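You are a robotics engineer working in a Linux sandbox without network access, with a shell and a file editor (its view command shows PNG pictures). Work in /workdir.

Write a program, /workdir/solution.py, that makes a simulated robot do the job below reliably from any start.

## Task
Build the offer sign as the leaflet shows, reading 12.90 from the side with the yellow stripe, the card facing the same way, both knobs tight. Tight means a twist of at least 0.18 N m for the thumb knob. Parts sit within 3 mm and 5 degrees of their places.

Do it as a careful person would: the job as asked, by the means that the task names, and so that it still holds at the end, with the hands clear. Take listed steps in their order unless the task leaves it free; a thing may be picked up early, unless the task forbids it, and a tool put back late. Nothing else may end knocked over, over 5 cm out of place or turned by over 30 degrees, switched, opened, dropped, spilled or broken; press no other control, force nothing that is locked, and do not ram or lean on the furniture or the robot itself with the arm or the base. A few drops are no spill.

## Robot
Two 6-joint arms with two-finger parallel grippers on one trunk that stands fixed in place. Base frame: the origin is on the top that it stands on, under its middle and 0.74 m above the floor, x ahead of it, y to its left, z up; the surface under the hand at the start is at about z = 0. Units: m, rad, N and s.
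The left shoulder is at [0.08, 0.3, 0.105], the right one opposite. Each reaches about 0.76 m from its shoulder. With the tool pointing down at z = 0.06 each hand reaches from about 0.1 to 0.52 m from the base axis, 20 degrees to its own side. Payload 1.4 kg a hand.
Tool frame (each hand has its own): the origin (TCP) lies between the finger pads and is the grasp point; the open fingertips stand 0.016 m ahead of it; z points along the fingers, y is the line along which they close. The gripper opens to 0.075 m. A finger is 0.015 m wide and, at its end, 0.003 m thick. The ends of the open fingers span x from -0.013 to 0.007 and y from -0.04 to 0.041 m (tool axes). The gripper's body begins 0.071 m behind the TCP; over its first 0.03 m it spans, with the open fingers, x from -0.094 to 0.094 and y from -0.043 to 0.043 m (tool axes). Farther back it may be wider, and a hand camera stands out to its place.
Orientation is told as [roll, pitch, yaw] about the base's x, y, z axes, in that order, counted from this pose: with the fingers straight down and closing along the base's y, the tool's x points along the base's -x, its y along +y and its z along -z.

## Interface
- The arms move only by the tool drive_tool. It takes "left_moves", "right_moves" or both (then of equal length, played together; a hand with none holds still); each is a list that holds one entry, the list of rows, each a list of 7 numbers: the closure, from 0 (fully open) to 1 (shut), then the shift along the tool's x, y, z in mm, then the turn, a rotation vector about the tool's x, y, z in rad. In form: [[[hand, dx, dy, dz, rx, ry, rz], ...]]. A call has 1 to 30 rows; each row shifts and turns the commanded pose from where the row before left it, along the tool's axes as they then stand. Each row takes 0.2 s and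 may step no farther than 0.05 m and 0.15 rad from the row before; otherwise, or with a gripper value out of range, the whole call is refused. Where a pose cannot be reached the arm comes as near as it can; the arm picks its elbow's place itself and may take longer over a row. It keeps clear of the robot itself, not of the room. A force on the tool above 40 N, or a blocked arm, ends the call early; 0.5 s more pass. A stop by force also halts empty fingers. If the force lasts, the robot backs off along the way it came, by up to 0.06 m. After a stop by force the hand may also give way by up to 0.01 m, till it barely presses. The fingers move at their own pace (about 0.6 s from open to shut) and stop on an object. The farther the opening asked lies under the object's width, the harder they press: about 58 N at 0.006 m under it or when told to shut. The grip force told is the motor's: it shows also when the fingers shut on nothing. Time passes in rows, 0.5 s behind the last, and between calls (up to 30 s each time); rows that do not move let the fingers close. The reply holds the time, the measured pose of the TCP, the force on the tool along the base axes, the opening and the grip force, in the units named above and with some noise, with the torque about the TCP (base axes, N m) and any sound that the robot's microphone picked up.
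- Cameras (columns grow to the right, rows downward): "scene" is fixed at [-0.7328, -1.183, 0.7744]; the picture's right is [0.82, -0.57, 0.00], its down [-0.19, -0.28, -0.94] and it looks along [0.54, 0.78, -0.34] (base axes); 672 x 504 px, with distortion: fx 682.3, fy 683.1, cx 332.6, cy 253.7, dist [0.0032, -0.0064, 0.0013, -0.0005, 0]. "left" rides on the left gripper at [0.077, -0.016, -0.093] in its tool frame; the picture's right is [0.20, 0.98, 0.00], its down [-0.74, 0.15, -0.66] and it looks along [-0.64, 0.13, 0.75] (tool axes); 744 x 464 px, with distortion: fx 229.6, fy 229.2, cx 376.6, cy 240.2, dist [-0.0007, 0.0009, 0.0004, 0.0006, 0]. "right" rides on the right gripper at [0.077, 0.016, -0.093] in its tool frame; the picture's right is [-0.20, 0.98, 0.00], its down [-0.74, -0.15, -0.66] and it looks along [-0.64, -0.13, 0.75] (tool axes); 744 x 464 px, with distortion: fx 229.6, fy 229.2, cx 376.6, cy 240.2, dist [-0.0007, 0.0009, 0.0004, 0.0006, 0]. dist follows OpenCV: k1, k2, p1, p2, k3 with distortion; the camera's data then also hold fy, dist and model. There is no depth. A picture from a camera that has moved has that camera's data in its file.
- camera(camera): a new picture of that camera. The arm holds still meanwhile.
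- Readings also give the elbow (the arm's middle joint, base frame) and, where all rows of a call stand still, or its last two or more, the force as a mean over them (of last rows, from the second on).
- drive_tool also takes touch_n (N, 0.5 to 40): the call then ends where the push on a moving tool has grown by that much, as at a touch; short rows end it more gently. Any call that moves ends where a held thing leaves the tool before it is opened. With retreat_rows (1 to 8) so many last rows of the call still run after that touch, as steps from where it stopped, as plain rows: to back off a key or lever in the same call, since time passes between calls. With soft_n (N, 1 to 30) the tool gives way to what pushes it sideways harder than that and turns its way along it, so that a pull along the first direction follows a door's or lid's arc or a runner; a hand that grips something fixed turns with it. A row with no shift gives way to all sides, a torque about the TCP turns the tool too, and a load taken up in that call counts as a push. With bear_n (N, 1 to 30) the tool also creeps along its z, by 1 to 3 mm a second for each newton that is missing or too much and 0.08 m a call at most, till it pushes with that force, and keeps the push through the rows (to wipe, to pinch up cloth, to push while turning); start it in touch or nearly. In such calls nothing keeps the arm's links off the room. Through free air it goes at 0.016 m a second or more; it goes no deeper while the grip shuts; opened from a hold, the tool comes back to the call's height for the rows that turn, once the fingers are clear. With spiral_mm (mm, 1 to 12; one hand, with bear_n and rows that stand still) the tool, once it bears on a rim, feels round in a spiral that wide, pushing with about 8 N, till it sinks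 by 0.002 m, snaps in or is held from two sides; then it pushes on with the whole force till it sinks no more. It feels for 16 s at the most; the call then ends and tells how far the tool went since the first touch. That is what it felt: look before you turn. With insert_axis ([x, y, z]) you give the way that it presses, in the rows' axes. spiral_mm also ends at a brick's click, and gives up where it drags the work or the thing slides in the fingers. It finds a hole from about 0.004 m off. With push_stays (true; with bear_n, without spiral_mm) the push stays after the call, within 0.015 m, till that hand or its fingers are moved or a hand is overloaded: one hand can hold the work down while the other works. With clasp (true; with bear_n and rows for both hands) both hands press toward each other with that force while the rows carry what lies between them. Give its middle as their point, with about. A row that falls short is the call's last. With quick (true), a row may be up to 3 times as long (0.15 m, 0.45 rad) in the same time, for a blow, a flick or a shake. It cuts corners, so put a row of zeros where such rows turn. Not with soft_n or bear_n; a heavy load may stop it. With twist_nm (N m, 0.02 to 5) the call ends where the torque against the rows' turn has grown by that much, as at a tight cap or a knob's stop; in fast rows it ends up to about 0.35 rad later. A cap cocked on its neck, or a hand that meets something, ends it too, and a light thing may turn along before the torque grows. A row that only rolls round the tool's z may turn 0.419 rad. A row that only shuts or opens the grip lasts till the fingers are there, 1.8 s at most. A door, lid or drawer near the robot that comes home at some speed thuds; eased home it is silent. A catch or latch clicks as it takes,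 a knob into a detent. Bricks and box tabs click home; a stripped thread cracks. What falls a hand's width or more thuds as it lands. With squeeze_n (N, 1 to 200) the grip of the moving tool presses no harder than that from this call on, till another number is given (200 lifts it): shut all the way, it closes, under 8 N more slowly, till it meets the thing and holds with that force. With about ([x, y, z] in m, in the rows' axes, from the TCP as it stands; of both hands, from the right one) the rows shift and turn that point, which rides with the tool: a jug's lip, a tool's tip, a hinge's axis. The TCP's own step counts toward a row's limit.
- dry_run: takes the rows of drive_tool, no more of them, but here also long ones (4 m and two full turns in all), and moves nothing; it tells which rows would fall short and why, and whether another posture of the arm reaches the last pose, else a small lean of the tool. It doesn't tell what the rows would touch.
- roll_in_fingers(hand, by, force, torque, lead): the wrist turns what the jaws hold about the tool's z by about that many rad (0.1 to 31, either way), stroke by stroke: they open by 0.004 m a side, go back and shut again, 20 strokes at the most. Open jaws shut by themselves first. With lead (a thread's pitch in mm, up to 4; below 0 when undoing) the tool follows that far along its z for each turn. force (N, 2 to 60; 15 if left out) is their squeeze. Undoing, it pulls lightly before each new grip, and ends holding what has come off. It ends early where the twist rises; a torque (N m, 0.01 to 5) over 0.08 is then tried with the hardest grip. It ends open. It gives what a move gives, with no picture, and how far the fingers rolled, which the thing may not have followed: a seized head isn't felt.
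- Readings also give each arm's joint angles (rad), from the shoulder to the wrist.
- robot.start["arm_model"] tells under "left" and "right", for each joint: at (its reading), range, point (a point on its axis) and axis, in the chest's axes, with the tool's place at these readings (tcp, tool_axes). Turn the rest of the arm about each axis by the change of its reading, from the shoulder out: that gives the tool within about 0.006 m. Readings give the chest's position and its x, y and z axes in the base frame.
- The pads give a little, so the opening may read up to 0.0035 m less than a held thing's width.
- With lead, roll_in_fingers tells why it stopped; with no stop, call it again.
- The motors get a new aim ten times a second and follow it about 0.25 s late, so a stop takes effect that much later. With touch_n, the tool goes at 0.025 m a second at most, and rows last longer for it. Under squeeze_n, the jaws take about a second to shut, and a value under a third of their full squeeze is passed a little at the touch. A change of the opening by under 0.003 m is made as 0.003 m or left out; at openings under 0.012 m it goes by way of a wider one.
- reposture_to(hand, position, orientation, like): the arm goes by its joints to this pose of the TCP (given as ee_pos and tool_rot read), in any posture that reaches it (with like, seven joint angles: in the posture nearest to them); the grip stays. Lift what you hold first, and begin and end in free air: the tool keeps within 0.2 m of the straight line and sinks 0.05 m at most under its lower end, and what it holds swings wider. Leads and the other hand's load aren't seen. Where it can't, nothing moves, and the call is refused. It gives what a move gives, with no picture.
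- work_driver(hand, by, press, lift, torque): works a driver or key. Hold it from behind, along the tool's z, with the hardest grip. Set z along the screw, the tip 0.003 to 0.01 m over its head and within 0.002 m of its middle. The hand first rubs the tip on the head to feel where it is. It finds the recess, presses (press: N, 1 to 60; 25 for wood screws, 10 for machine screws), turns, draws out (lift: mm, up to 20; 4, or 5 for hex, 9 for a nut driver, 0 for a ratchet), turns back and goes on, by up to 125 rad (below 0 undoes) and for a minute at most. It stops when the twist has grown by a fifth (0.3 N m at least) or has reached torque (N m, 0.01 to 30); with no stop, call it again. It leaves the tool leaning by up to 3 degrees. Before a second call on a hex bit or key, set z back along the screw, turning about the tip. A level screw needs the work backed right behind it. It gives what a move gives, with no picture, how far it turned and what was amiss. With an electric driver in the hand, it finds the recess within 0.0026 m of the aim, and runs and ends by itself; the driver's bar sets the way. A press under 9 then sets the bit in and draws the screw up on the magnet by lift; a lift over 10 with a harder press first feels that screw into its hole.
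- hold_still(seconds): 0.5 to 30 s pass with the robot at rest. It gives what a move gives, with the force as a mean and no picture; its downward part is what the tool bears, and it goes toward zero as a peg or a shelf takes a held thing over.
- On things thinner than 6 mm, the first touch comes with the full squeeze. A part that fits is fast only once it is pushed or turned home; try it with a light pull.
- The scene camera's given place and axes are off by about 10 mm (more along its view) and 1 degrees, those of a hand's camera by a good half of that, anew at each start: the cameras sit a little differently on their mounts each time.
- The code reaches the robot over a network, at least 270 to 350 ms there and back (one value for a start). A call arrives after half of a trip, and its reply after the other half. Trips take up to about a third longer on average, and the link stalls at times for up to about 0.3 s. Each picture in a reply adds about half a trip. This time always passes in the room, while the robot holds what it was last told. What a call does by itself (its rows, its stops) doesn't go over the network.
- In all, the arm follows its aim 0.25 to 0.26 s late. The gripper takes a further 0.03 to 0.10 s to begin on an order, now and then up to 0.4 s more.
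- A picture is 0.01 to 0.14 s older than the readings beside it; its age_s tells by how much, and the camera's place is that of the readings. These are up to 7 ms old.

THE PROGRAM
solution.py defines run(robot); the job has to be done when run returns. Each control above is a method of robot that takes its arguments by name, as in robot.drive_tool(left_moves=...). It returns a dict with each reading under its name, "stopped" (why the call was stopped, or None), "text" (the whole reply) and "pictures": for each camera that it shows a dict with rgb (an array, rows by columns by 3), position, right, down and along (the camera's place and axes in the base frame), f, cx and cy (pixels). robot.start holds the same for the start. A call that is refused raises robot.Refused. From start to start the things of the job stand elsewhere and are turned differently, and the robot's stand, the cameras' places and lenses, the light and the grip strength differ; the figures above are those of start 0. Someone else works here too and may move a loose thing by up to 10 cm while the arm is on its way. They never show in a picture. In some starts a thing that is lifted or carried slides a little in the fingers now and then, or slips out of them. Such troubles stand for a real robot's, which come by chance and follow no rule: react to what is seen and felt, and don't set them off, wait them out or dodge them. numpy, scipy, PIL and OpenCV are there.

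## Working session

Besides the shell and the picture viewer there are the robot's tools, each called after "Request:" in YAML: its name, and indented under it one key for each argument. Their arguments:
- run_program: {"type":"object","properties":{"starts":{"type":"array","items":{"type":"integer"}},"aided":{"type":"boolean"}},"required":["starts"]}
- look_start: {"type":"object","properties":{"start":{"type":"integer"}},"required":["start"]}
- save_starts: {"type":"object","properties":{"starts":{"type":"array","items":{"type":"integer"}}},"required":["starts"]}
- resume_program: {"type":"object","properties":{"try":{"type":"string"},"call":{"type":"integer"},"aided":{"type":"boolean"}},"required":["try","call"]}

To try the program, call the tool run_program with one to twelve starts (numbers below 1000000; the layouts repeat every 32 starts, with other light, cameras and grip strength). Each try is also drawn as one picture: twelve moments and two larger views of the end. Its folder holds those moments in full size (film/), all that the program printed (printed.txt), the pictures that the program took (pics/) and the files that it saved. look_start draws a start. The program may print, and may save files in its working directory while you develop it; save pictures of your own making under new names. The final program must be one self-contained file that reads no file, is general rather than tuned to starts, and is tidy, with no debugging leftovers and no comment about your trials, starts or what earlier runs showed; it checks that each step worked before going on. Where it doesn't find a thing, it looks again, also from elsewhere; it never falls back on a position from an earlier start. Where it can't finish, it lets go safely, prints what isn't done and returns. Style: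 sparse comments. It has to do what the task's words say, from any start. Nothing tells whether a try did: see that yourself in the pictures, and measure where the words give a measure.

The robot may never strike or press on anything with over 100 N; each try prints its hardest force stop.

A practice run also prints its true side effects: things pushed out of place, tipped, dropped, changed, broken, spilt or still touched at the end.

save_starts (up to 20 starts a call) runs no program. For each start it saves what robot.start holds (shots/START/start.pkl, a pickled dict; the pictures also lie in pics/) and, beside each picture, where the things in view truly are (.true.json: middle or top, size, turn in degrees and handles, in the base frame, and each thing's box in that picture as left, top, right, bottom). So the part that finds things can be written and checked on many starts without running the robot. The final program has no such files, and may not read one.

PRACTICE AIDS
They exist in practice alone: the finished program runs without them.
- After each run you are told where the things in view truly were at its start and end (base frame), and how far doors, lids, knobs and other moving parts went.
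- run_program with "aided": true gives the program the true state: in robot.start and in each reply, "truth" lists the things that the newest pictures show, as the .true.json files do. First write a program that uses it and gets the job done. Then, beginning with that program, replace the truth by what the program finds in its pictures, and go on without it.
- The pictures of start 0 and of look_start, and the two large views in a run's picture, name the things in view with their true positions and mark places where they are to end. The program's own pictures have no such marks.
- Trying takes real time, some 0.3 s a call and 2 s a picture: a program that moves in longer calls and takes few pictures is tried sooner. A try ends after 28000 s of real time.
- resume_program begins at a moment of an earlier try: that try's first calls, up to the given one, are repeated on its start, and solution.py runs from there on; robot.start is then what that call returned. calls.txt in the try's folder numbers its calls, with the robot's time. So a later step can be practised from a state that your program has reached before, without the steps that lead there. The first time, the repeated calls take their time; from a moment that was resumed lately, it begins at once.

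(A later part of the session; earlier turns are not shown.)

```bash
cd /workdir && grep -v ODD runs/037_start185/log.txt | awk '$1>=130 && $1<=260' | cut -c1-190 | head -50; grep -c trouble runs/037_*/log.txt; grep "trouble\|plan" runs/037_start189/log.txt | cut -c1-150
```

```text
 132 check [0.908 0.951] top rail bel [-130.4, 330.7, 5.9] tilt [0.3, 0.0] yaw -26.1 err [-1.4, 0.7, -0.1] -0.1 t0
 134 check [0.96  0.806] top rail bel [-130.5, 330.7, 6.0] tilt [0.8, -0.2] yaw -26.0 err [-1.5, 0.7, 0.0] -0.0 t0
 136 at None top rail bel [-130.3, 330.7, 6.0] tilt [0.8, -0.2] yaw -26.1 err [-1.3, 0.7, 0.0] -0.1 t0
 139 residual [ 0.0023  0.0012 -0.0019]
 140 residual [ 0.0021  0.0011 -0.0017]
 141 gap 0.023
 143 lifted None top rail bel [-130.3, 331.8, 30.6] tilt [1.1, 2.7] yaw -25.8 err [-1.3, 0.8, 0.6] 0.2 t0 hand [-3.3, -0.1, 16.9]
 146 trouble: the top rail is not where it was None top rail bel [-225.4, 306.9, 96.1] tilt [-67.8, -205.1] yaw -2.0
 146 trouble: the top rail is not where it was None top rail bel [-225.4, 306.9, 96.1] tilt [-67.8, -205.1] yaw -2.0
 165 guess 0.0
 165 hit top rail [0.562 0.338 0.006] 0.7574
 174 found None top rail bel [-189.8, 311.2, 6.0] tilt [2.0, -1.3] yaw -17.9 err [-0.8, 1.2, 0.0] 0.1 t0
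 174 plan [0.2514 1.     1.     0.    ] post bel [-56.7, 105.6, 91.2] tilt [2.7, 2.2] yaw 0.4 err [-0.7, 0.6, 0.2] -0.6 t0
 178 check [1.     0.9658] post bel [-56.6, 105.5, 91.0] tilt [1.7, 2.6] yaw 0.3 err [-0.6, 0.5, -0.0] -0.7 t0
 180 check [1.     0.9712] post bel [-56.6, 105.5, 90.9] tilt [1.3, 2.8] yaw 0.3 err [-0.6, 0.5, -0.1] -0.7 t0
 182 at None post bel [-56.6, 105.4, 91.0] tilt [1.3, 2.8] yaw 0.3 err [-0.6, 0.4, -0.0] -0.7 t0
 185 residual [0.0007 0.0014 0.001 ]
 185 residual [0.0007 0.0014 0.001 ]
 186 gap 0.0112
 188 lifted None post bel [-57.4, 104.7, 114.7] tilt [3.0, -27.0] yaw 0.3 err [-0.4, -0.3, -1.3] -0.7 t0 hand [18.9, -0.5, 41.5]
 189 watch 1.9373
 194 both [0.8824 0.8   ] post bel [-102.9, 0.5, 159.2] tilt [-1.8, 16.9] yaw -0.2 err [0.1, 0.5, 1.2] -0.2 t1 hand [18.9, 0.1, 41.0]
 197 both [0.8769 0.8553] post bel [-101.7, 0.1, 129.4] tilt [-0.7, -1.1] yaw 0.6 err [-0.7, 0.1, -0.6] -0.4 t0 hand [18.2, -0.7, 40.7]
 203 both [0.7812 0.8289] post bel [-99.2, -0.3, 128.3] tilt [0.5, -0.7] yaw -0.1 err [-0.2, 0.7, 0.3] -0.1 t0 hand [19.2, -0.2, 41.2]
 204 down 0.015 0.0001 post bel [-99.1, -0.4, 114.1] tilt [-3.3, -2.2] yaw -0.2 err [-0.1, 0.6, 0.1] -0.2 t1 hand [19.1, -0.1, 41.1]
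 205 down 0.000 -0.0001 post bel [-99.4, -0.1, 98.9] tilt [-1.5, -3.5] yaw 0.3 err [0.6, 0.9, -0.1] -0.7 t1 hand [19.2, 0.6, 40.7]
 209 both [0.8272 0.7079] post bel [-100.4, 0.3, 98.0] tilt [1.6, 0.7] yaw 0.3 err [-0.4, 0.3, -1.0] -0.7 t0
 209 plan [0.2294 1.     1.     0.    ] post bel [3.6, 105.8, 90.8] tilt [0.3, 1.8] yaw 0.0 err [-0.4, 0.8, -0.2] -1.0 t0
 215 check [1.] post bel [3.6, 105.8, 90.8] tilt [0.3, 1.8] yaw 0.0 err [-0.4, 0.8, -0.2] -1.0 t0
 217 check [1.] post bel [3.6, 105.8, 90.7] tilt [0.5, 1.9] yaw 0.1 err [-0.4, 0.8, -0.3] -0.9 t0
 219 at None post bel [3.6, 105.8, 90.7] tilt [0.3, 1.6] yaw 0.1 err [-0.4, 0.8, -0.3] -0.9 t0
 221 residual [ 0.     -0.0012  0.0001]
 221 residual [ 0.     -0.0012  0.0001]
 222 gap 0.0112
 224 lifted None post bel [3.3, 105.2, 115.5] tilt [15.7, -31.7] yaw 0.0 err [0.3, 0.2, -1.5] -1.0 t1 hand [2.1, 0.4, 11.6]
 226 watch 1.9949
 231 both [0.746  0.6562] post bel [99.1, -1.0, 157.4] tilt [-9.6, -5.8] yaw -89.8 err [-2.9, -0.0, 0.4] -0.8 t2 hand [1.5, -0.4, 11.8]
 234 both [0.7869 0.7188] post bel [98.8, 0.0, 130.7] tilt [-13.9, -2.6] yaw -89.7 err [-4.2, -1.0, 0.7] -0.7 t3 hand [1.4, 0.4, 11.6]
 235 down 0.015 0.0013 post bel [100.6, 1.0, 115.3] tilt [-3.1, -0.9] yaw -89.6 err [-3.4, -0.0, 1.3] -0.6 t3 hand [2.3, -0.5, 11.6]
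 236 down 0.000 0.0075 post bel [100.7, 0.5, 106.5] tilt [-7.8, -5.7] yaw -90.2 err [-3.3, -0.5, 0.5] -0.2 t3 hand [1.9, -0.1, 10.9]
 237  wiggled 0.0073 post bel [100.5, 0.1, 106.3] tilt [-5.3, -6.5] yaw -89.9 err [-3.5, -0.9, 1.3] 0.1 t3 hand [2.2, 0.4, 11.7]
 238  wiggled 0.0044 post bel [99.1, 0.4, 103.4] tilt [0.6, -8.0] yaw -89.4 err [-3.9, -0.6, 0.4] 0.6 t2 hand [1.4, -0.0, 11.2]
 239  wiggled 0.0022 post bel [99.4, -0.3, 101.2] tilt [-1.2, -2.4] yaw -90.0 err [-3.6, -1.3, 1.2] -0.0 t2 hand [2.1, 0.8, 11.7]
 243 both [0.7927 0.8523] post bel [100.6, 0.4, 98.0] tilt [-0.0, -0.7] yaw -89.7 err [0.6, 0.4, -1.0] 0.3 t0
 243 plan [1.9647 1.     1.     0.035 ] tile rail bel [-220.4, 209.7, 6.9] tilt [1.0, 1.7] yaw -1.1 err [-0.4, 0.7, -0.1] -0.1 t0
 251 check [ 0.869  -1.      1.      0.6667] tile rail bel [-220.4, 209.7, 6.9] tilt [1.0, 1.7] yaw -1.1 err [-0.4, 0.7, -0.1] -0.1 t0
 253 check [ 0.8824 -1.      1.      0.7674] tile rail bel [-220.4, 209.7, 6.9] tilt [1.0, 1.6] yaw -1.1 err [-0.4, 0.7, -0.1] -0.1 t0
 255 at None tile rail bel [-220.4, 209.7, 6.9] tilt [0.9, 1.5] yaw -1.1 err [-0.4, 0.7, -0.1] -0.1 t0
 255 residual [-0.0003  0.0005 -0.0004]
 255 residual [-0.0003  0.0005 -0.0004]
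runs/037_start185/log.txt:2
runs/037_start188/log.txt:0
runs/037_start189/log.txt:16
runs/037_start190/log.txt:0
runs/037_start192/log.txt:0
runs/037_start193/log.txt:0
runs/037_start194/log.txt:2
runs/037_start195/log.txt:2
runs/037_start197/log.txt:1
runs/037_start198/log.txt:14
runs/037_start200/log.txt:2
runs/037_start218/log.txt:0
 128 plan [0.1763 1.     1.     0.    ] post bel [-63.8, 96.2, 91.0] tilt [2.8, 4.9] yaw -2.5 err [0.2, 1.2, -0.0] -0.5 t0
 184 plan [ 0.3497 -1.      1.      0.    ] post bel [-3.6, 93.8, 90.6] tilt [-2.2, -2.9] yaw -2.4 err [0.4, 0.8, -0.4] -0.4 t0
 241 plan [1.4034 1.     1.     0.01  ] tile rail bel [-301.4, 27.0, 7.0] tilt [3.0, 1.3] yaw 14.9 err [-1.4, -0.0, 0.0] -0.1 t0
 283 plan [0.4209 1.     1.     0.    ] tile . bel [96.9, 207.9, 24.9] tilt [-1.8, -6.4] yaw 0.1 err [-0.1, 0.9, -0.1] 0.1 t0
 324 plan [ 2.3973 -1.      0.      0.    ] tile 2 bel [291.2, -51.5, 24.9] tilt [-3.2, -0.5] yaw -152.6 err [1.2, 0.5, -0.1] 0.4 t0
 351 plan [0.6227 1.     1.     0.    ] tile 2 bel [157.7, -66.5, 25.0] tilt [-0.2, -0.2] yaw 57.8 err [0.7, -0.5, 0.0] -0.2 t0
 392 plan [ 0.7333 -1.      1.      0.    ] tile 9 bel [236.5, 69.0, 24.9] tilt [-4.0, -3.9] yaw -69.7 err [0.5, 1.0, -0.1] -0.7 t0
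 439 plan [ 2.253 -1.     0.     0.   ] tile 1 bel [111.7, 120.7, 25.1] tilt [0.0, -7.7] yaw -158.0 err [-0.3, 0.7, 0.1] -0.0 t0
 466 plan [ 1.097 -1.     1.     0.   ] tile 1 bel [275.5, 91.7, 25.0] tilt [-0.3, 0.0] yaw -156.5 err [0.5, 0.7, -0.0] -0.5 t0
 516 plan [1.2004 1.     1.     0.    ] tile 0 bel [199.2, 169.6, 24.9] tilt [-4.7, -5.1] yaw 62.7 err [0.2, 1.6, -0.1] -0.3 t0
 581 plan [0.7307 1.     1.     0.015 ] card rail bel [-273.3, 131.9, 10.0] tilt [1.7, -7.9] yaw -9.3 err [-1.3, -0.1, 0.0] -0.3 t0
 618 trouble: the card rail does not go in None card rail bel [1.7, 1.1, 186.8] tilt [-36.6, -15.8] yaw -179.8
 665 trouble: the card rail does not go in None card rail bel [2.3, 0.2, 187.7] tilt [-35.2, -15.4] yaw -179.7
 689 trouble: the card rail does not go in None card rail bel [1.5, 0.2, 187.5] tilt [-36.1, -10.8] yaw 179.7
 713 trouble: the card rail does not go in None card rail bel [4.8, -0.4, 187.9] tilt [-41.0, -8.2] yaw 179.6
 729 plan [0.5505 1.     1.     0.015 ] card rail bel [-213.3, 67.8, 10.1] tilt [0.2, -0.2] yaw -69.7
 767 trouble: the card rail does not go in None card rail bel [2.1, 0.6, 188.4] tilt [-23.6, -7.5] yaw -179.7
 811 trouble: the card rail does not go in None card rail bel [0.9, -1.6, 187.9] tilt [-19.4, -6.7] yaw 179.9 err [-46.1, -0.6, -1.1] -0.1 t2 hand [-6
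 829 trouble: the card rail does not go in None card rail bel [0.7, 2.2, 187.4] tilt [-25.6, -10.3] yaw -179.7 err [-45.3, -0.8, -0.6] -0.7 t3 hand [-
 860 trouble: the card rail does not go in None card rail bel [1.8, -0.8, 187.6] tilt [-28.9, -5.4] yaw 179.6 err [-46.2, -0.8, -1.4] -0.4 t2 hand [-6
 876 plan [0.5505 1.     1.     0.015 ] card rail bel [-174.1, 133.4, 10.0] tilt [0.0, 0.0] yaw -92.3 err [-4.1, -46.6, 0.0] -0.3 t0
 910 trouble: the card rail does not go in None card rail bel [1.5, 1.4, 188.6] tilt [-22.4, -9.7] yaw -179.8 err [-46.5, 1.4, -0.4] 0.2 t1 hand [-61.
 957 trouble: the card rail does not go in None card rail bel [1.0, 0.7, 187.5] tilt [-23.3, -13.7] yaw 179.6 err [-44.0, 0.7, -1.5] -0.4 t2 hand [-61
 981 trouble: the card rail does not go in None card rail bel [-0.7, -0.5, 188.0] tilt [-21.7, -4.6] yaw 179.4 err [-44.7, -0.5, -1.0] -0.6 t2 hand [-
1007 trouble: the card rail does not go in None card rail bel [-0.1, -3.4, 187.4] tilt [-24.0, -10.6] yaw 179.5 err [-46.1, 0.6, -1.6] 0.5 t2 hand [-6
1024 plan [0.8237 1.     1.     0.015 ] card rail bel [-181.4, 109.9, 10.1] tilt [0.1, -0.2] yaw -102.5 err [-8.4, -38.1, 0.1] -0.5 t0
1059 trouble: the card rail does not go in None card rail bel [-0.6, 0.2, 188.0] tilt [-26.6, -10.9] yaw -179.7 err [-39.6, 1.2, -1.0] 0.3 t1 hand [29
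1100 trouble: the card rail does not go in None card rail bel [2.4, 0.4, 190.4] tilt [-18.7, -6.3] yaw -179.8 err [-35.6, 0.4, 0.4] -0.8 t1 hand [31.1
1125 trouble: the card rail does not go in None card rail bel [1.8, -0.8, 188.9] tilt [-30.3, -7.4] yaw -179.5 err [-34.2, 0.2, -0.1] -0.5 t2 hand [31
1143 trouble: the card rail does not go in None card rail bel [0.9, -0.7, 188.3] tilt [-34.8, -16.1] yaw -179.6 err [-34.1, 0.3, -0.7] -0.6 t1 hand [3
1161 plan [1.2326 1.     1.     0.015 ] card rail bel [-180.6, 120.4, 10.2] tilt [0.2, -1.7] yaw -101.0 err [-0.6, -1.6, 0.2] 0.0 t0
1210 plan [0.0928 1.     1.     0.    ] card bel [-32.2, 138.6, 43.1] tilt [-2.2, -2.8] yaw -2.3 err [-0.2, 0.6, 0.1] -0.3 t0
1243 plan [0.78 1.   1.   0.  ] top rail bel [-415.8, 224.9, 5.7] tilt [-2.5, 2.2] yaw 16.4 err [-1.8, -0.1, -0.3] -0.6 t0
1284 plan [0.4128 1.     1.     0.    ] knob bel [-382.8, -73.6, 9.7] tilt [-1.2, -3.3] yaw 16.7 err [-0.8, -0.6, -0.3] 30.7 t0
1506 plan [0.4767 1.     1.     0.    ] knob bel [-244.7, 308.8, 9.3] tilt [3.0, 0.4] yaw 133.4 err [-0.7, 0.8, -0.7] 33.4 t0
```

```bash
cd /workdir && grep -v ODD runs/037_start189/log.txt | awk '$1>=581 && $1<=665' | cut -c1-190 | head -40; cat src/f_track.py src/e_belief.py
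```

```text
 581 plan [0.7307 1.     1.     0.015 ] card rail bel [-273.3, 131.9, 10.0] tilt [1.7, -7.9] yaw -9.3 err [-1.3, -0.1, 0.0] -0.3 t0
 585 check [0.9043 0.9538] card rail bel [-273.3, 131.9, 10.0] tilt [1.7, -7.8] yaw -9.3 err [-1.3, -0.1, 0.0] -0.3 t0
 587 check [0.8673 0.8871] card rail bel [-266.9, 118.2, 10.1] tilt [1.7, -7.0] yaw -9.3
 589 at None card rail bel [-267.1, 118.2, 10.1] tilt [1.5, -6.8] yaw -9.3
 591 residual [-0.0004  0.0003  0.0007]
 591 residual [-0.0004  0.0003  0.0007]
 592 gap 0.0234
 594 lifted None card rail bel [-268.4, 120.1, 38.2] tilt [0.2, -8.2] yaw -9.1
 597 watch 2.465
 601 both [0.3918 0.6883] card rail bel [-4.4, 4.4, 229.6] tilt [-11.7, -13.2] yaw -179.8
 604 both [0.3592 0.5584] card rail bel [-1.6, -0.1, 199.0] tilt [21.9, 0.5] yaw 179.8
 612 both [0.3462 0.6753] card rail bel [-0.0, -0.1, 201.1] tilt [4.4, -2.5] yaw -180.0
 613 down 0.083 0.0034 card rail bel [-0.9, -0.8, 190.4] tilt [-2.8, -4.6] yaw -179.9
 614  wiggled 0.0022 card rail bel [1.3, 1.0, 189.2] tilt [-10.7, -12.6] yaw -179.4
 615 down 0.061 0.0169 card rail bel [7.5, 2.6, 181.9] tilt [-83.3, -34.7] yaw 179.7
 616  wiggled 0.0204 card rail bel [3.2, 1.0, 185.4] tilt [-48.2, -22.8] yaw -179.9
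 617  wiggled 0.0215 card rail bel [3.0, 0.6, 186.4] tilt [-40.3, -21.9] yaw -179.7
 618  wiggled 0.0218 card rail bel [1.7, 1.1, 186.8] tilt [-36.6, -15.8] yaw -179.8
 618 trouble: the card rail does not go in None card rail bel [1.7, 1.1, 186.8] tilt [-36.6, -15.8] yaw -179.8
 621 both [0.3619 0.7662] card rail bel [1.7, 1.5, 199.8] tilt [-54.2, -22.5] yaw -179.9
 624 watch 2.1911
 628 both [0.4297 0.6923] card rail bel [-2.3, 1.1, 225.5] tilt [0.0, -13.8] yaw -179.8
 631 both [0.4046 0.5714] card rail bel [0.9, -0.7, 200.4] tilt [8.0, 3.0] yaw -179.7
 639 both [0.4    0.6538] card rail bel [0.9, 0.3, 201.8] tilt [2.0, -1.9] yaw 180.0
 647 both [0.4328 0.7   ] card rail bel [1.5, -0.0, 201.8] tilt [2.5, -0.2] yaw -180.0
 654 both [0.4179 0.7215] card rail bel [1.0, 0.4, 200.6] tilt [2.9, -1.4] yaw 180.0
 661 down 0.083 0.0028 card rail bel [1.2, 0.7, 189.8] tilt [-16.2, -6.5] yaw -179.7
 662 down 0.061 0.0174 card rail bel [6.4, 1.7, 182.4] tilt [-82.8, -35.9] yaw 179.6
 663  wiggled 0.0207 card rail bel [1.5, 0.5, 185.7] tilt [-52.2, -17.2] yaw 180.0
 664  wiggled 0.0225 card rail bel [3.5, -1.0, 187.4] tilt [-39.5, -17.5] yaw 179.7
 665  wiggled 0.0227 card rail bel [2.3, 0.2, 187.7] tilt [-35.2, -15.4] yaw -179.7
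 665 trouble: the card rail does not go in None card rail bel [2.3, 0.2, 187.7] tilt [-35.2, -15.4] yaw -179.7
# ---------------------------------------------------------------- matching shapes to pictures

def block(x, y, z):
    low, high = np.array([x, y, z], float).T
    return frame((low + high) / 2), (high - low) / 2


FIXTURES = [block((-0.052, 0.052), (-0.052, 0.052), (0, 0.1)), block((-0.25, 0.03), (-0.03, 0.03), (0.1, 0.8))]
for y in (0.3, -0.3):
    FIXTURES += [block((0.02, 0.1), (y - 0.04, y + 0.04), (0, 0.15)),
                 block((0.02, 0.097), (y - 0.102, y + 0.102), (0, 0.002))]


def behind(eye, points, boxes, pad):
    """Which points are hidden from the eye by boxes."""
    if not boxes:
        return np.zeros(len(points), bool)
    back, half = inv(np.array([T for T, _ in boxes])), np.array([h for _, h in boxes])[:, None] + pad
    start = apply(back, eye)[:, None]
    rays = apply(back, points) - start + 1e-12
    cuts = np.sort([(half - start) / rays, (-half - start) / rays], 0)
    return (np.maximum(cuts[0].max(-1), 0) < np.minimum(cuts[1].min(-1), 1)).any(0)


def behind_balls(eye, points, balls):
    rays = points - eye
    along = np.clip((balls[:, :3] - eye) @ rays.T / norm(rays) ** 2, 0, 1)
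    return (norm(along[..., None] * rays - (balls[:, None, :3] - eye)) < balls[:, 3:] + 0.003).any(0)


def in_sight(picture, points, boxes):
    camera = picture.pose()
    shown = picture.lookup(picture.free, picture.pixels(apply(inv(camera), points))) > 0
    shown[shown] = ~(behind(pos(camera), points[shown], boxes, 0.001)
                     | behind_balls(pos(camera), points[shown], picture.balls))
    return shown


def colour_match(picture, shape, poses, open_view):
    """For each pose: how well the shape's colour fills its outline and ends there, and how much of it shows."""
    M = inv(picture.pose()) @ poses
    eye = pos(inv(M))

    def facing(spots, first):
        return eye @ spots[:, first:first + 3].T - (spots[:, :3] * spots[:, first:first + 3]).sum(1)

    def sample(spots, weights, colour):
        u = picture.pixels(apply(M, spots[:, :3]))
        shown = weights * picture.lookup(open_view, u)
        share = shown.sum(1) / (weights.sum(1) + 1e-9)
        return picture.tint(colour, u), shown / (shown.sum(1, keepdims=True) + 1e-9), share

    skin, halo = shape.skin, shape.halo
    inner, inner_weights, shown = sample(skin, np.maximum(facing(skin, 3), 0) * skin[:, 6], shape.colour)
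    outer, outer_weights, around = sample(halo, (facing(halo, 3) * facing(halo, 6) < 0) * halo[:, 9], shape.colour)
    high, low = (inner * inner_weights).sum(1, keepdims=True), (outer * outer_weights).sum(1, keepdims=True)
    level, step = (high + low) / 2, np.maximum(high - low, 0.1) / 3
    fits = ((ramp(inner, level - step, level + step) * inner_weights).sum(1)
            - (ramp(outer, level - step, level + step) * outer_weights).sum(1)) * ramp(high - low, 0, 0.7)[:, 0]
    if shape.badge:
        colour, spots = shape.badge
        values, weights, share = sample(spots, np.ones_like(facing(spots, 3)), colour)
        share *= ramp(facing(spots, 3)[:, 0] / norm(eye), 0.1, 0.3) / 2
        fits += share * ((np.clip(values, 0, 1) * weights).sum(1) - fits)
    return fits, np.minimum(shown, 1.5 * around)


def climb(score, poses, step, rounds=(1, 0.6, 0.35, 0.2), keep=10):
    """Random search: the best poses are scattered again and again, by less each time."""
    for shrink in rounds:
        best = poses[np.argsort(-score(poses))[:keep]]
        noise = shrink * RNG.normal(size=(24, len(best), 6)) @ step.T
        poses = np.concatenate([best, nudged(best, noise).reshape(-1, 4, 4)])
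    scores = score(poses)
    return poses[scores.argmax()], scores.max()


def root(cov):
    values, vectors = np.linalg.eigh(cov)
    return vectors * np.sqrt(np.maximum(values, 1e-14))


Fit = namedtuple("Fit", "T information pull support")


class Outline:
    """Points along those edges of a shape that a picture should show."""

    def __init__(self, picture, shape, T, boxes):
        self.picture, self.camera = picture, picture.pose()
        edges, eye = shape.edges, apply(inv(T), pos(self.camera))
        a, b = edges[:, :3], edges[:, 3:6]
        view = unit(eye - (a + b) / 2)
        facing = np.array([(view * edges[:, 6:9]).sum(1), (view * edges[:, 9:12]).sum(1)])
        visible = np.where(edges[:, 12] > 0, facing.prod(0) < 0, facing.max(0) > 0.12)
        if shape.colour == DARK:
            visible &= np.maximum(apply(T, a)[:, 2], apply(T, b)[:, 2]) > 0.002
        span = norm(np.cross(view, b - a)) / norm(eye - (a + b) / 2) * picture.focal[0]
        counts = visible * np.clip(np.round(span / 4 + 0.2), 0, 30).astype(int)
        self.edge = np.repeat(np.arange(len(edges)), counts)
        t = (np.arange(counts.sum()) - np.repeat(counts.cumsum() - counts, counts) + 0.5) / counts[self.edge]
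        self.points, self.along = a[self.edge] + t[:, None] * (b - a)[self.edge], unit(b - a)[self.edge]
        total = len(t)
        own = [(T @ frame(box[:3]), box[3:]) for box in shape.boxes]
        places = apply(T, self.points)
        kept = in_sight(picture, places, boxes) & ~behind(pos(self.camera), places, own, -0.0004)
        self.points, self.along, self.edge = self.points[kept], self.along[kept], self.edge[kept]
        self.shown = kept.sum() / max(total, 1)

    def project(self, T):
        """Pixels, steps across the edges there, and by how many steps a nudge of T moves them."""
        M = inv(self.camera) @ T
        seen = apply(M, self.points)
        u = self.picture.pixels(seen)
        normals = unit(self.picture.pixels(seen + 1e-4 * self.along @ axes(M).T) - u) @ [[0, 1], [-1, 0]]
        scaled = normals * self.picture.focal / seen[:, 2:]
        pull = np.c_[scaled, -(scaled * seen[:, :2]).sum(1) / seen[:, 2]] @ axes(self.camera).T
        stride = np.maximum(0.0006 * self.picture.focal[0] / seen[:, 2:], 1)
        return u, normals * stride, np.c_[pull, np.cross(self.points @ axes(T).T, pull)] / stride

    def contrast(self, u, normals, reach):
        """The strength of edges across each point, at offsets of half a step."""
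        offsets = np.arange(-2 * reach - 2, 2 * reach + 3) / 2
        beside = np.vstack([u + side * normals @ [[0, -1], [1, 0]] for side in (-1, 0, 1)])
        where = beside[:, None] + offsets[:, None] * np.tile(normals, (3, 1))[:, None]
        lines = self.picture.sample(where).reshape(3, len(u), -1, 3).mean(0)
        return offsets[2:-2], norm(lines[:, 4:] - lines[:, :-4]) / np.sqrt(lines[:, 2:-2].mean(2) + 15)

    def nearest_edges(self, u, normals, reach):
        offsets, strength = self.contrast(u, normals, reach)
        left, middle, right = strength[:, :-2], strength[:, 1:-1], strength[:, 2:]
        merit = ((middle >= left) & (middle > right) & (middle > 0.9)) * np.minimum(middle, 5)
        rows, k = np.arange(len(u)), (merit * np.exp(-(offsets[1:-1] / reach) ** 2)).argmax(1)
        a, b, c = left[rows, k], middle[rows, k], right[rows, k]
        shift = np.clip(0.25 * (a - c) / np.minimum(a - 2 * b + c, -1e-6), -0.25, 0.25)
        return offsets[k + 1] + shift, np.minimum(merit[rows, k] / 3, 1)

    def refine(self, T, prior, cov):
        """Fit the edges from T on. Gives the pose, what the edges tell about prior, and their support."""
        crowd = np.bincount(self.edge)[self.edge]
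        precision = np.linalg.inv(cov + 1e-12 * np.eye(6))
        for reach in (3, 2, 2):
            u, normals, J = self.project(T)
            offsets, strength = self.nearest_edges(u, normals, reach)
            start, step = between(prior, T), np.zeros(6)
            for _ in range(4):
                misses = offsets - J @ step
                weights = strength / (1 + (misses / (0.3 * reach)) ** 2) ** 2 / (0.3 ** 2 + crowd * 0.15 ** 2)
                information, pull = J.T * weights @ J, J.T @ (weights * (offsets + J @ start))
                step = np.linalg.solve(information + precision, pull) - start
            T = nudged(T, step)
        ray = pos(T) - pos(self.camera)
        floor = block_diag(0.00012 ** 2 * np.eye(3) + 0.003 ** 2 * np.outer(ray, ray),
                           0.004 ** 2 * np.eye(3) - 0.0037 ** 2 * np.outer(unit(ray), unit(ray)))
        blur = np.linalg.inv(np.eye(6) + information @ floor)
        return Fit(T, blur @ information, blur @ pull, ((strength > 0) & (abs(misses) < 0.8)).mean())


def edge_search(outlines, T, cov):
    """The pose within cov whose edges lie best on those of the outlines' pictures."""
    views = [outline.project(T) for outline in outlines]
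    moves = np.vstack([J for _, _, J in views]) @ root(cov)
    spread = norm(moves).max()
    if spread < 0.8:
        return T
    reach = int(min(3 * spread + 2, 24))
    strength = np.vstack([outline.contrast(u, normals, reach)[1] for outline, (u, normals, _) in zip(outlines, views)])
    strength = np.minimum(strength / 4, 1) ** 0.7
    best, rows = np.zeros((1, 6)), np.arange(len(moves))
    for shrink in (1, 0.5, 0.25, 0.12):
        table = cv2.GaussianBlur(strength, (0, 0), 1 + 0.5 * spread * shrink, sigmaY=0.01)
        trials = best[RNG.integers(len(best), size=700)] + shrink * RNG.normal(size=(700, 6))
        trials[:len(best)] = best
        columns = np.clip(2 * (trials @ moves.T + reach) + 0.5, 0, 4 * reach).astype(int)
        best = trials[np.argsort(0.002 * norm(trials) ** 2 - table[rows, columns].mean(1))[:12]]
    return nudged(T, root(cov) @ best[0])
# ---------------------------------------------------------------- what is where

ON_TABLE = np.array([6, 6, 0.2, 2, 2, 80]) * 1e-3
FOUND = np.array([2, 2, 0.2, 2, 2, 50]) * 1e-3
SNUG = np.diag([0.3, 0.3, 0.3, 3, 3, 3]) ** 2 * 1e-6
STANDING = np.array([1.5, 1.5, 0.3, 10, 10, 20]) * 1e-3


class Thing:
    """A part with its pose: in the tool's frame while an arm holds it, else in the room's."""

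    def __init__(self, name, shape, slots):
        self.name, self.shape, self.slots = name, shape, slots
        self.T, self.arm = None, None

    def pose(self):
        return self.arm.tool() @ self.T if self.arm else self.T

    def scatter(self, spread, pivot=None):
        """The covariance of a shift, and of a turn about pivot, by so much."""
        moves = twists(np.eye(3), np.zeros(3) if pivot is None else pivot - pos(self.T)) * spread
        return moves @ moves.T

    def boxes(self, T=None):
        T = self.pose() if T is None else T
        return [(T @ frame(box[:3]), box[3:]) for box in self.shape.boxes]


class Belief:
    """One Kalman filter over both arms' calibration and the poses of all things."""

    def __init__(self):
        self.arms = [Arm("left", 0), Arm("right", CAL_MEAN.size)]
        self.things = []
        self.cov = np.diag(np.tile(CAL_SPREAD.ravel(), 2) ** 2)

    def known(self):
        return [thing for thing in self.things if thing.T is not None]

    def add(self, name, shape):
        thing = Thing(name, shape, len(self.cov) + np.arange(6))
        self.things.append(thing)
        self.cov = np.pad(self.cov, (0, 6))
        return thing

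    def snapshot(self):
        return self.cov.copy(), [arm.cal.copy() for arm in self.arms], [thing.T for thing in self.things]

    def restore(self, snapshot):
        self.cov, cals, poses = copy.deepcopy(snapshot)
        for arm, cal in zip(self.arms, cals):
            arm.cal = cal
        for thing, T in zip(self.things, poses):
            thing.T = T

    def put(self, thing, T, spread=ON_TABLE, arm=None, pivot=None):
        thing.T, thing.arm = T, arm
        self.cov[thing.slots] = self.cov[:, thing.slots] = 0
        self.loosen(thing, thing.scatter(spread, pivot))

    def loosen(self, thing, cov):
        self.cov[np.ix_(thing.slots, thing.slots)] += cov

    def pin(self, thing):
        """Take a thing's pose as exact, so that all else is counted from it."""
        self.correct(np.eye(len(self.cov))[thing.slots], 1e10 * np.eye(6), np.zeros(6))

    def wander(self, arm, q):
        """What the calibration does not explain fades as the arm moves on."""
        keep = 0.97 * np.exp(-abs(q - arm.seen_at).sum() / 0.6)
        slots = arm.slots[DRIFT]
        arm.cal[DRIFT] *= keep
        self.cov[slots] *= keep
        self.cov[:, slots] *= keep
        self.cov[slots, slots] += (1 - keep ** 2) * CAL_SPREAD[DRIFT] ** 2
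        arm.seen_at = q.copy()

    def tool_twists(self, arm, q, way):
        J = np.zeros((6, len(self.cov)))
        J[:, arm.slots[:MOUNT]] = arm.jacobian(q, way)[:, None] * arm.terms(q, way)
        J[:, arm.slots[MOUNT]] = twists(np.eye(3), pos(arm.mount()))
        return J

    def seen_from(self, picture, thing):
        """How the filter's state moves a thing against a picture's camera."""
        J = -self.tool_twists(picture.arm, picture.q, picture.way)
        J[:, picture.arm.slots[LENS]] = -twists(axes(picture.tool()), pos(picture.pose()))
        place = pos(thing.pose())
        if thing.arm:
            J += self.tool_twists(thing.arm, thing.arm.q, thing.arm.way)
        J[:, thing.slots] = twists(axes(thing.arm.tool()) if thing.arm else np.eye(3), place)
        return twists(np.eye(3), -place) @ J

    def shift(self, change):
        for arm in self.arms:
            arm.cal += change[arm.slots]
        for thing in self.known():
            thing.T = nudged(thing.T, change[thing.slots])

    def correct(self, J, information, pull):
        """Take in a measurement of J @ state, given as information and information @ value."""
        cross = self.cov @ J.T
        gain = cross @ np.linalg.inv(np.eye(6) + information @ J @ cross)
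        self.cov -= gain @ information @ cross.T
        self.cov = (self.cov + self.cov.T) / 2
        self.shift(gain @ pull)
```

View /workdir/runs/037_start200/film.png

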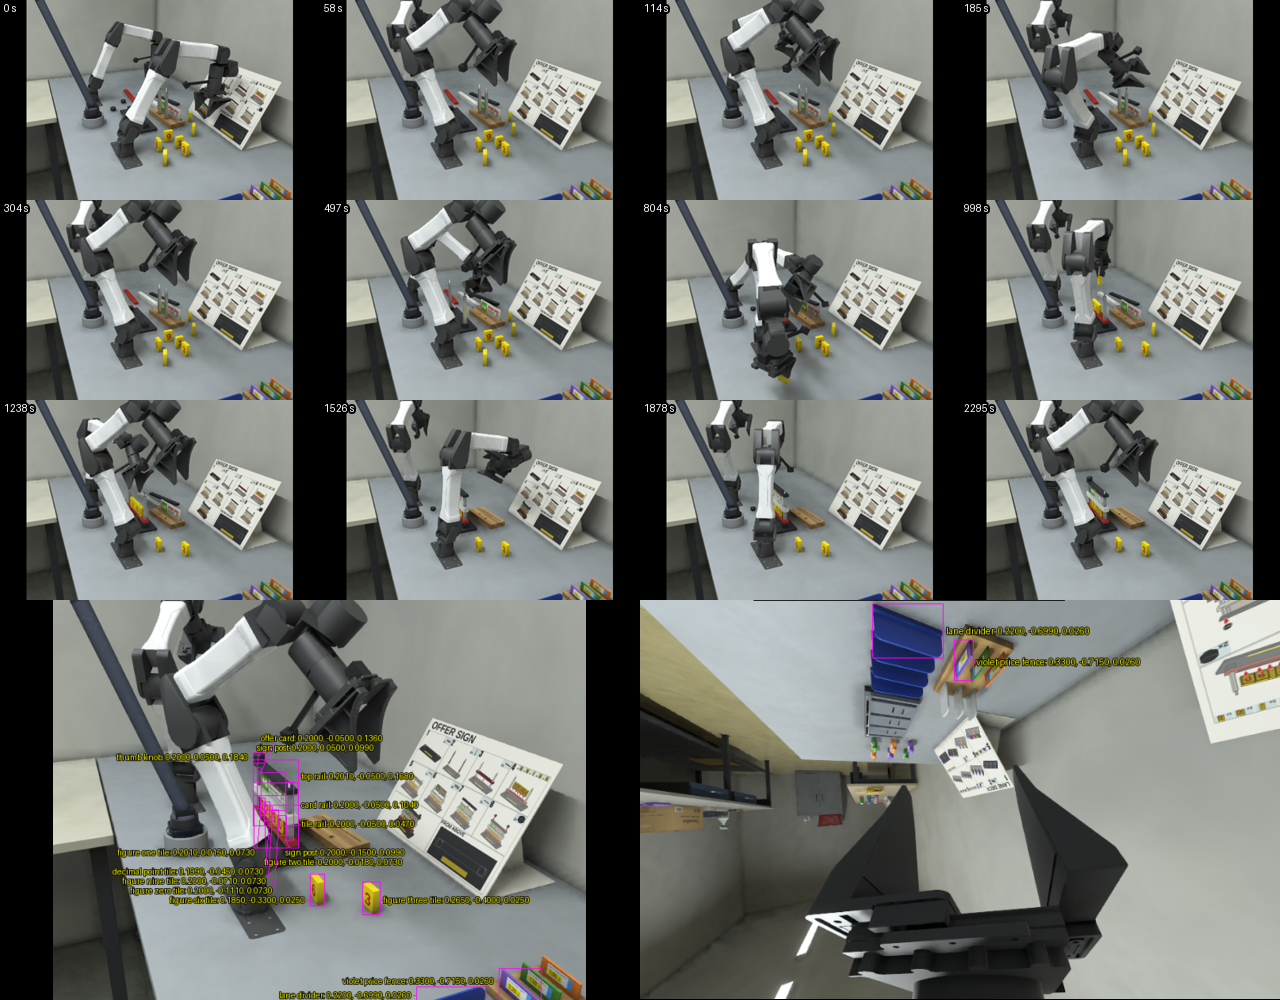

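```bash
cd /workdir/dev && export OMP_NUM_THREADS=1 && ls ../runs/037_start200 ../runs/037_start200/pics | head -30; grep -n "^86[3-7] \|ODD 86" ../runs/037_start200/calls.txt ../runs/037_start200/log.txt | cut -c1-300; cat > t1.py <<'E'
from off import *
j=restore('/workdir/runs/037_start200/fail.pkl')
for t in j.truth:
    if 'knob' in t['name']: print(t)
print(len(j.pictures))
E
python t1.py
```

```text
../runs/037_start200:
calls.txt
fail.pkl
film
film.png
log.txt
looks.pkl
pics
printed.txt
s0.pkl
s1.pkl
s2.pkl
s3.pkl
s4.pkl
s5.pkl
s6.pkl
s7.pkl
solution.py
truths.pkl

../runs/037_start200/pics:
000_left.json
000_left.png
000_right.json
000_right.png
000_scene.json
000_scene.png
002_left.json
002_left.png
003_right.json
../runs/037_start200/calls.txt:863:863 1965.8 s camera
../runs/037_start200/calls.txt:864:864 1969.8 s reposture_to
../runs/037_start200/calls.txt:865:865 1976.2 s drive_tool
../runs/037_start200/calls.txt:866:866 1977.2 s reposture_to
../runs/037_start200/calls.txt:867:867 1979.4 s drive_tool
../runs/037_start200/log.txt:323:ODD 865 ['heard: thud']
{'name': 'thumb knob', 'centre': [0.207, 0.196, 0.01], 'size': [0.028, 0.028, 0.02], 'yaw': -17.0, 'tilt': 0, 'foot_top_z': [0.0, 0.02]}
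{'name': 'thumb knob', 'centre': [0.208, 0.196, 0.041], 'size': [0.028, 0.028, 0.02], 'yaw': -17.0, 'tilt': 1, 'foot_top_z': [0.031, 0.052]}
{'name': 'thumb knob', 'centre': [0.202, 0.049, 0.225], 'size': [0.028, 0.028, 0.02], 'yaw': -112.0, 'tilt': 2, 'foot_top_z': [0.214, 0.235]}
{'name': 'thumb knob', 'centre': [0.127, 0.115, 0.01], 'size': [0.028, 0.028, 0.02], 'yaw': 169.0, 'tilt': 0, 'foot_top_z': [0.0, 0.02]}
{'name': 'thumb knob', 'centre': [0.127, 0.114, 0.03], 'size': [0.028, 0.028, 0.02], 'yaw': 169.0, 'tilt': 1, 'foot_top_z': [0.02, 0.041]}
{'name': 'thumb knob', 'centre': [0.262, 0.022, 0.014], 'size': [0.028, 0.028, 0.02], 'yaw': -11.0, 'tilt': 90, 'foot_top_z': [-0.003, 0.032]}
{'name': 'thumb knob', 'centre': [0.2, 0.05, 0.184], 'size': [0.028, 0.028, 0.02], 'yaw': -127.0, 'tilt': 0, 'foot_top_z': [0.174, 0.194]}
28
```

```bash
cd /workdir && cat src/j1_survey.py src/q_rake.py
```

```text
# ---------------------------------------------------------------- looking the table over

# Postures of the left arm, high and close to its shoulder, for use before anything is known.
FIRST_LOOKS = np.array([[0.35, -0.55, 1.5, 1.43, 0.2, -1.8], [-0.1, -0.5, 1.5, 1.43, 0.5, -1.85],
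                        [-0.6, -0.3, 1.25, 1.44, -0.12, 1.6], [0, -0.4, 1.45, 1.43, -0.5, 1.6],
                        [0.45, -0.55, 1.5, 1.43, -0.5, 1.6], [1.2, -0.5, 1.63, 1.3, -0.59, 1.58]])
BENCH = block((-0.62, 0.53), (-0.33, 0.47), (-1, 1))
IN_HOLDER = {CARD: [(0, 0.024, 0.031)], POST: [(-0.03, -0.02, 0.079), (0.03, -0.02, 0.079)]}


class Surveyor(Planner):
    """Moves the cameras about to find the parts and to calibrate the arms on them."""

    def __init__(self, robot):
        super().__init__()
        self.drive, self.pictures = Driver(robot, self.arms), []
        self.holder, self.leaflet = self.add("holder", HOLDER), self.add("leaflet", LEAFLET)
        self.card, self.posts = self.add("card", CARD), [self.add("post", POST) for _ in range(2)]
        self.rails = [self.add("tile rail", TILE_RAIL), self.add("card rail", CARD_RAIL), self.add("top rail", TOP_RAIL)]
        self.tiles = [self.add("tile", TILES["2"]) for _ in TILES]
        self.knobs = [self.add("knob", KNOB) for _ in range(2)]
        self.stowed, self.tumbled = [*self.posts, self.card], set()

    def go(self, arm, q):
        self.drive.travel(arm, self.route(arm, q))

    def visit(self, arm, q):
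        """Go to a viewpoint; one that can't be got to is not offered again."""
        try:
            self.go(arm, q)
        except Astray:
            raise
        except Trouble:
            self.pools[arm] = self.pools[arm][norm(self.pools[arm] - q) > 0.4]
            return False
        return True

    def park(self, arm):
        if abs(arm.q - mirrored(arm, PARK)).max() > 0.06:
            self.go(arm, mirrored(arm, PARK))
        if arm.closure and not arm.held:
            self.drive.grip(arm, FULL_GAP)

    def snap(self, arm):
        self.pictures = self.pictures[-35:] + [self.drive.picture(arm)]
        return self.pictures[-1]

    def look(self, arm, things=None):
        return self.take_in(self.snap(arm), things)

    def best_view(self, points, merit, skip=()):
        """Take a picture of points with whichever camera can show them best. Gives its posture, None if neither can."""
        (q, worth), arm = max(((self.viewpoint(arm, points, merit, skip), arm) for arm in self.arms),
                              key=lambda option: option[0][1])
        if worth < 0.1:
            return None
        self.park(self.other(arm))
        if self.visit(arm, q):
            self.take_in(self.snap(arm), skip=skip)
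        return q

    def vacant(self, points, margin=0):
        """Which points are clear of all known things, and on the bench by margin."""
        inside = (abs(apply(inv(self.base.T @ BENCH[0]), points.reshape(-1, 3))) < BENCH[1] - margin).all(1)
        return inside.reshape(points.shape[:-1]) & (gaps_to_boxes(points, 0, self.boxes()) > 0.004)

    def first_looks(self):
        for arm in self.arms:
            self.drive.rise(arm)
            self.park(arm)
        for arm in self.arms:
            for q in mirrored(arm, FIRST_LOOKS):
                self.go(arm, q)
                self.snap(arm)
            blurred = copy.copy(self.pictures[-1])
            blurred.rgb = np.median([picture.rgb for picture in self.pictures[-len(FIRST_LOOKS):]], 0)
            self.learn_lens(blurred)
            self.windows[arm] = self.pictures[-1]
            self.park(arm)

    def place_base(self):
        T, score, picture = max(((*self.find_base(picture), picture) for picture in self.pictures),
                                key=lambda hit: hit[1])
        if score < 0.55:
            raise Trouble("the base is not to be seen")
        self.put(self.base, frame(pos(T) * [1, 1, 0] + 0.018 * EZ, rot(2, yaw_of(T))), [0.03, 0.03, 0, 0, 0, 0.1])
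        calibration = Calibration(self, self.base)
        for each in sorted(self.pictures, key=lambda each: each is not picture):
            calibration.add(each)
        return calibration

    def calibrate(self, arm, calibration):
        """Look at the base from several sides."""
        points = apply(self.base.T, grid([-0.13, -0.06, 0, 0.06, 0.13], [-0.048, 0.048], [0]))
        used, found = [], 0

        def merit(shown, rays, q):
            middle = rays.mean(1)
            fresh = np.prod([ramp(norm(q - other), 0.3, 1.8) for other in used], 0)
            return shown.mean(1) ** 2 * ramp(norm(middle), 0.8, 0.25) * ramp(unit(middle)[:, 2], 0.2, 0.6) * fresh

        while found < 3 and len(used) < 6:
            used.append(self.viewpoint(arm, points, merit, [self.base])[0])
            found += self.visit(arm, used[-1]) and calibration.add(self.snap(arm))
        self.park(arm)

    def cover(self, centre, radius, times, use):
        """Take and use pictures till every spot of the bench within radius has shown well, so many times."""
        steps = np.arange(-radius, radius, min(radius / 4, 0.055))
        points = np.c_[centre[:2] + grid(steps, steps), np.full(len(steps) ** 2, 0.015)]
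        points = points[self.vacant(points) & (norm(points[:, :2] - centre[:2]) < radius)
                        & (np.minimum(*(norm(points - arm.home) for arm in self.arms)) < 0.8)]

        def quality(shown, rays):
            return shown * ramp(norm(rays), 0.7, 0.35) * ramp(unit(rays)[..., 2], 0.25, 0.55)

        def covered(picture):
            return quality(in_sight(picture, points, self.boxes()), pos(picture.pose()) - points)

        def merit(shown, rays, q):
            fresh = np.prod([ramp(norm(q - old.q), 0.1, 0.8) for old in self.pictures if old.arm is arm], 0)
            return 3 * fresh * np.clip(wanted, 0, quality(shown, rays)).mean(1)

        wanted = np.full(len(points), times) - sum(map(covered, self.pictures))
        for arm in sorted(self.arms, key=lambda arm: norm(arm.home - centre)):
            for _ in range(9):
                q, worth = self.viewpoint(arm, points, merit)
                if worth < 0.1:
                    break
                if self.visit(arm, q):
                    use(self.snap(arm))
                    wanted = wanted - covered(self.pictures[-1])
            self.park(arm)

    def assign(self, things, shapes, pictures, centre, radius, turns=UPRIGHT, least=0.38):
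        """Give the things that are not placed yet the best of the hits for these shapes."""
        missing, hits = [thing for thing in things if thing.T is None], []

        def fits_in(shape, T):
            return self.vacant(apply(T, grid(np.linspace(-0.4, 0.4, 9), [0], [0]) * shape.size)).all()

        for shape in shapes if missing else ():
            missing[0].shape = shape
            for T, score in self.hunt(shape, pictures, self.vacant, centre, radius, turns, len(missing) + 5):
                if score > 0.4 and fits_in(shape, T):
                    T = self.sharpen(shape, T, pictures)
                    hits.append((score * self.support(missing[0], T, pictures) * (0.95 + 0.05 * T[2, 2]), T, shape))
        for score, T, shape in sorted(hits, key=lambda hit: -hit[0]):
            if score > least and missing and fits_in(shape, T):
                note("hit %s %s" % (things[0].name, np.round(pos(T), 3)), score, None)
                missing[0].shape = shape
                self.settle_on(missing.pop(0), T, pictures)

    def best_hit(self, thing, groups, pictures):
        """The score and pose of the best match among groups of rough poses."""
        views, hits = [self.open_view(picture) for picture in pictures], []
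        for poses in groups:
            T, score = self.polish(thing.shape, poses, pictures, views)
            T = self.sharpen(thing.shape, T, pictures)
            hits.append((score * self.support(thing, T, pictures), T, poses))
        note(thing.name, [hit[0] for hit in hits], None)
        return max(hits, key=lambda hit: hit[0])

    def place_leaflet(self, pictures):
        spots = grid(np.arange(-0.3, 0.5, 0.025), np.arange(0.2, 0.42, 0.025), [-0.018])
        poses = self.base.T @ frame(spots) @ LEAFLET.resting(LEAFLET_LEAN)
        score, T, _ = self.best_hit(self.leaflet, np.array_split(poses, 6), pictures)
        if score > 0.15:
            self.settle_on(self.leaflet, T, pictures, [0.004, 0.004, 0.002, 0.005, 0.005, 0.02])

    def green_seen(self, T, pictures):
        """How much of the green picture on its front a card at T shows."""
        spots, total = apply(T, CARD.badge[1][:, :3]) - 0.001 * T[:3, 1], 0
        for picture in pictures:
            camera = picture.pose()
            facing = ramp(unit(pos(camera) - pos(T)) @ -T[:3, 1], 0.1, 0.4)
            green = picture.tint(GREEN, picture.pixels(apply(inv(camera), spots)))
            total += facing * (in_sight(picture, spots, self.boxes([self.card])) * (green - 0.2)).mean()
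        return total

    def fill_holder(self, pictures):
        """Place what still stands in the holder; the card tells which way round that is."""
        turns = frame(R=rot(2, np.array([0, np.pi])))
        groups = [way @ frame(IN_HOLDER[CARD][0]) @ turns for way in self.holder.T @ turns]
        poses = self.best_hit(self.card, groups, pictures)[2]
        self.holder.T = poses[0] @ inv(frame(IN_HOLDER[CARD][0]))
        note("green", [self.green_seen(T, pictures) for T in poses], None)
        self.settle_on(self.card, max(poses, key=lambda T: self.green_seen(T, pictures)), pictures, STANDING)
        for post, place in zip(self.posts, IN_HOLDER[POST]):
            if post in self.stowed:
                self.settle_on(post, self.holder.T @ frame(place), pictures, STANDING)

    def find_all(self, centre, least):
        if self.leaflet.T is None:
            self.place_leaflet(self.pictures)
        self.assign([self.holder], [HOLDER], self.pictures, centre, 0.65, least=least)
        if self.holder.T is not None and self.card.T is None:
            self.fill_holder(self.pictures)
        for rail in self.rails:
            self.assign([rail], [rail.shape], self.pictures, centre, 0.65, least=least)
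        self.assign(self.tiles, [TILES[mark] for mark in ".19"], self.pictures, centre, 0.65)
        self.assign(self.knobs, [KNOB], self.pictures, centre, 0.65, least=least)

    def survey(self):
        self.first_looks()
        calibration = self.place_base()
        self.pictures = []
        for arm in self.arms:
            self.calibrate(arm, calibration)
        centre = pos(self.base.T @ BENCH[0])
        self.cover(centre, 0.7, 3, calibration.add)
        self.pin(self.base)
        self.find_all(centre, 0.38)
        for times, least in ((4, 0.38), (6, 0.27)):
            if len(self.known()) < len(self.things):
                self.cover(centre, 0.7, times, self.take_in)
                self.find_all(centre, least)
        self.unseen = UNSEEN[1:] if self.leaflet.T is None else []
# ---------------------------------------------------------------- drawing far things nearer

Stroke = namedtuple("Stroke", "cost arm poses press pushed")
# How far past the thing's middle and under its top the fingertips go, their push, the stroke's length and a cost.
RAKINGS = [(past, 0.007, 0, past + length, 10 * past - 15 * length) for past, length in grid([0.024, 0.034, 0.048], [0.04, 0.1])]
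RAKINGS.append((0.007, -0.002, 4, 0.035, 3))


class Raker(Turner):
    """Draws a thing that lies too far away to be grasped over the table, with the shut fingers behind it or on it."""

    def rake_strokes(self, arm, thing, low):
        fixed = self.obstacles(low)
        swing, pitch, roll = grid(np.arange(-0.6, 0.61, 0.15), np.arange(0.3, 1, 0.08), [-1.6, 0, 1.6]).T
        offsets = [0, -0.2, 0.2, -0.35, 0.35] if thing in self.rails else [0]
        for offset, veer, raking in itertools.product(offsets, [0, -0.3, 0.3, -0.6, 0.6], RAKINGS):
            past, depth, press, length, cost = raking
            spot = apply(thing.T, offset * thing.shape.size * EX) * [1, 1, 2]
            bearing = np.arctan2(*(spot - arm.home)[1::-1])
            pull = -length * rot(2, bearing + veer)[:, 0]
            swept = apply(shifted(thing.T, np.outer(np.linspace(0.2, 0.9, 8), pull)), thing.shape.rim)
            turns = rot(2, bearing + swing) @ rot(1, -pitch) @ rot(2, roll) @ DOWN
            stages = np.array([0.03 * EZ, 0 * EZ, pull / 2, pull, pull + 0.03 * EZ])[:, None]
            poses = frame(spot - past * unit(pull) - depth * EZ + stages - turns @ TIP, turns)
            q = arm.solve(poses)
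            room = 1.0 * (within_limits(q).all(0) & (gaps_to_boxes(swept, 0, fixed).min() > 0.015))
            for stage, boxes in zip(q, [self.obstacles([thing] if press else [])] * 2 + [fixed] * 3):
                left = room > 0.008
                room[left] = np.minimum(room[left], self.clearance(arm, stage[left], 0, boxes, working=True, alone=True))
            pushed = [each for each in low if each is not thing and gaps_to_boxes(swept, 0, each.boxes()).min() < 0.01]
            costs = (cost + pitch + abs(swing) / 2 + ramp(room, 0.025, 0.008) + ramp(q[1, :, 2] - ELBOW_BEND, 0.7, 0.2)
                     + 3 * norm(spot - arm.home) - 2 * abs(offset) + abs(veer) + 2 * len(pushed))
            for k in np.flatnonzero(room > 0.008):
                yield Stroke(costs[k], arm, poses[:, k], press, pushed)

    def best_stroke(self, thing):
        low = [each for each in self.loose_things() if each in (thing, *self.rails, *self.knobs)]
        strokes = [stroke for arm in self.arms if thing.T[2, 3] < 0.016 for stroke in self.rake_strokes(arm, thing, low)]
        return min(strokes, key=lambda stroke: stroke.cost, default=None)

    def rake(self, thing, stroke):
        """Gives the things that have been moved."""
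        arm, drive = stroke.arm, self.drive
        pull, poses = pos(stroke.poses[3]) - pos(stroke.poses[1]), inv(thing.T) @ stroke.poses
        note("rake " + arm.name, [stroke.cost, stroke.press, norm(pull), len(stroke.pushed)], thing)
        self.park(self.other(arm))
        self.go(arm, self.stand_off(arm, thing.T @ poses[0], 0.06))
        self.check_table(arm, thing)
        drive.grip(arm, 0, LIGHT_GRIP)
        poses = thing.T @ poses
        self.go(arm, arm.solve(poses[0]))
        drive.line(arm, poses[1], push=0)
        note("landed", r1(apply(inv(thing.T) @ arm.tool(), TIP)), thing)
        for T in poses[[1, 3]]:
            drive.line(arm, T, 0.003, drive.lead(arm, arm.solve(T), -stroke.press * EZ, TIP))
            note("dragged", r1(apply(inv(thing.T) @ arm.tool(), TIP)), thing)
        drive.line(arm, shifted(arm.tool(), 0.03 * EZ), push=0)
        for each in (thing, *stroke.pushed):
            self.put(each, shifted(each.T, 0.7 * pull))
        return [thing, *stroke.pushed]
```

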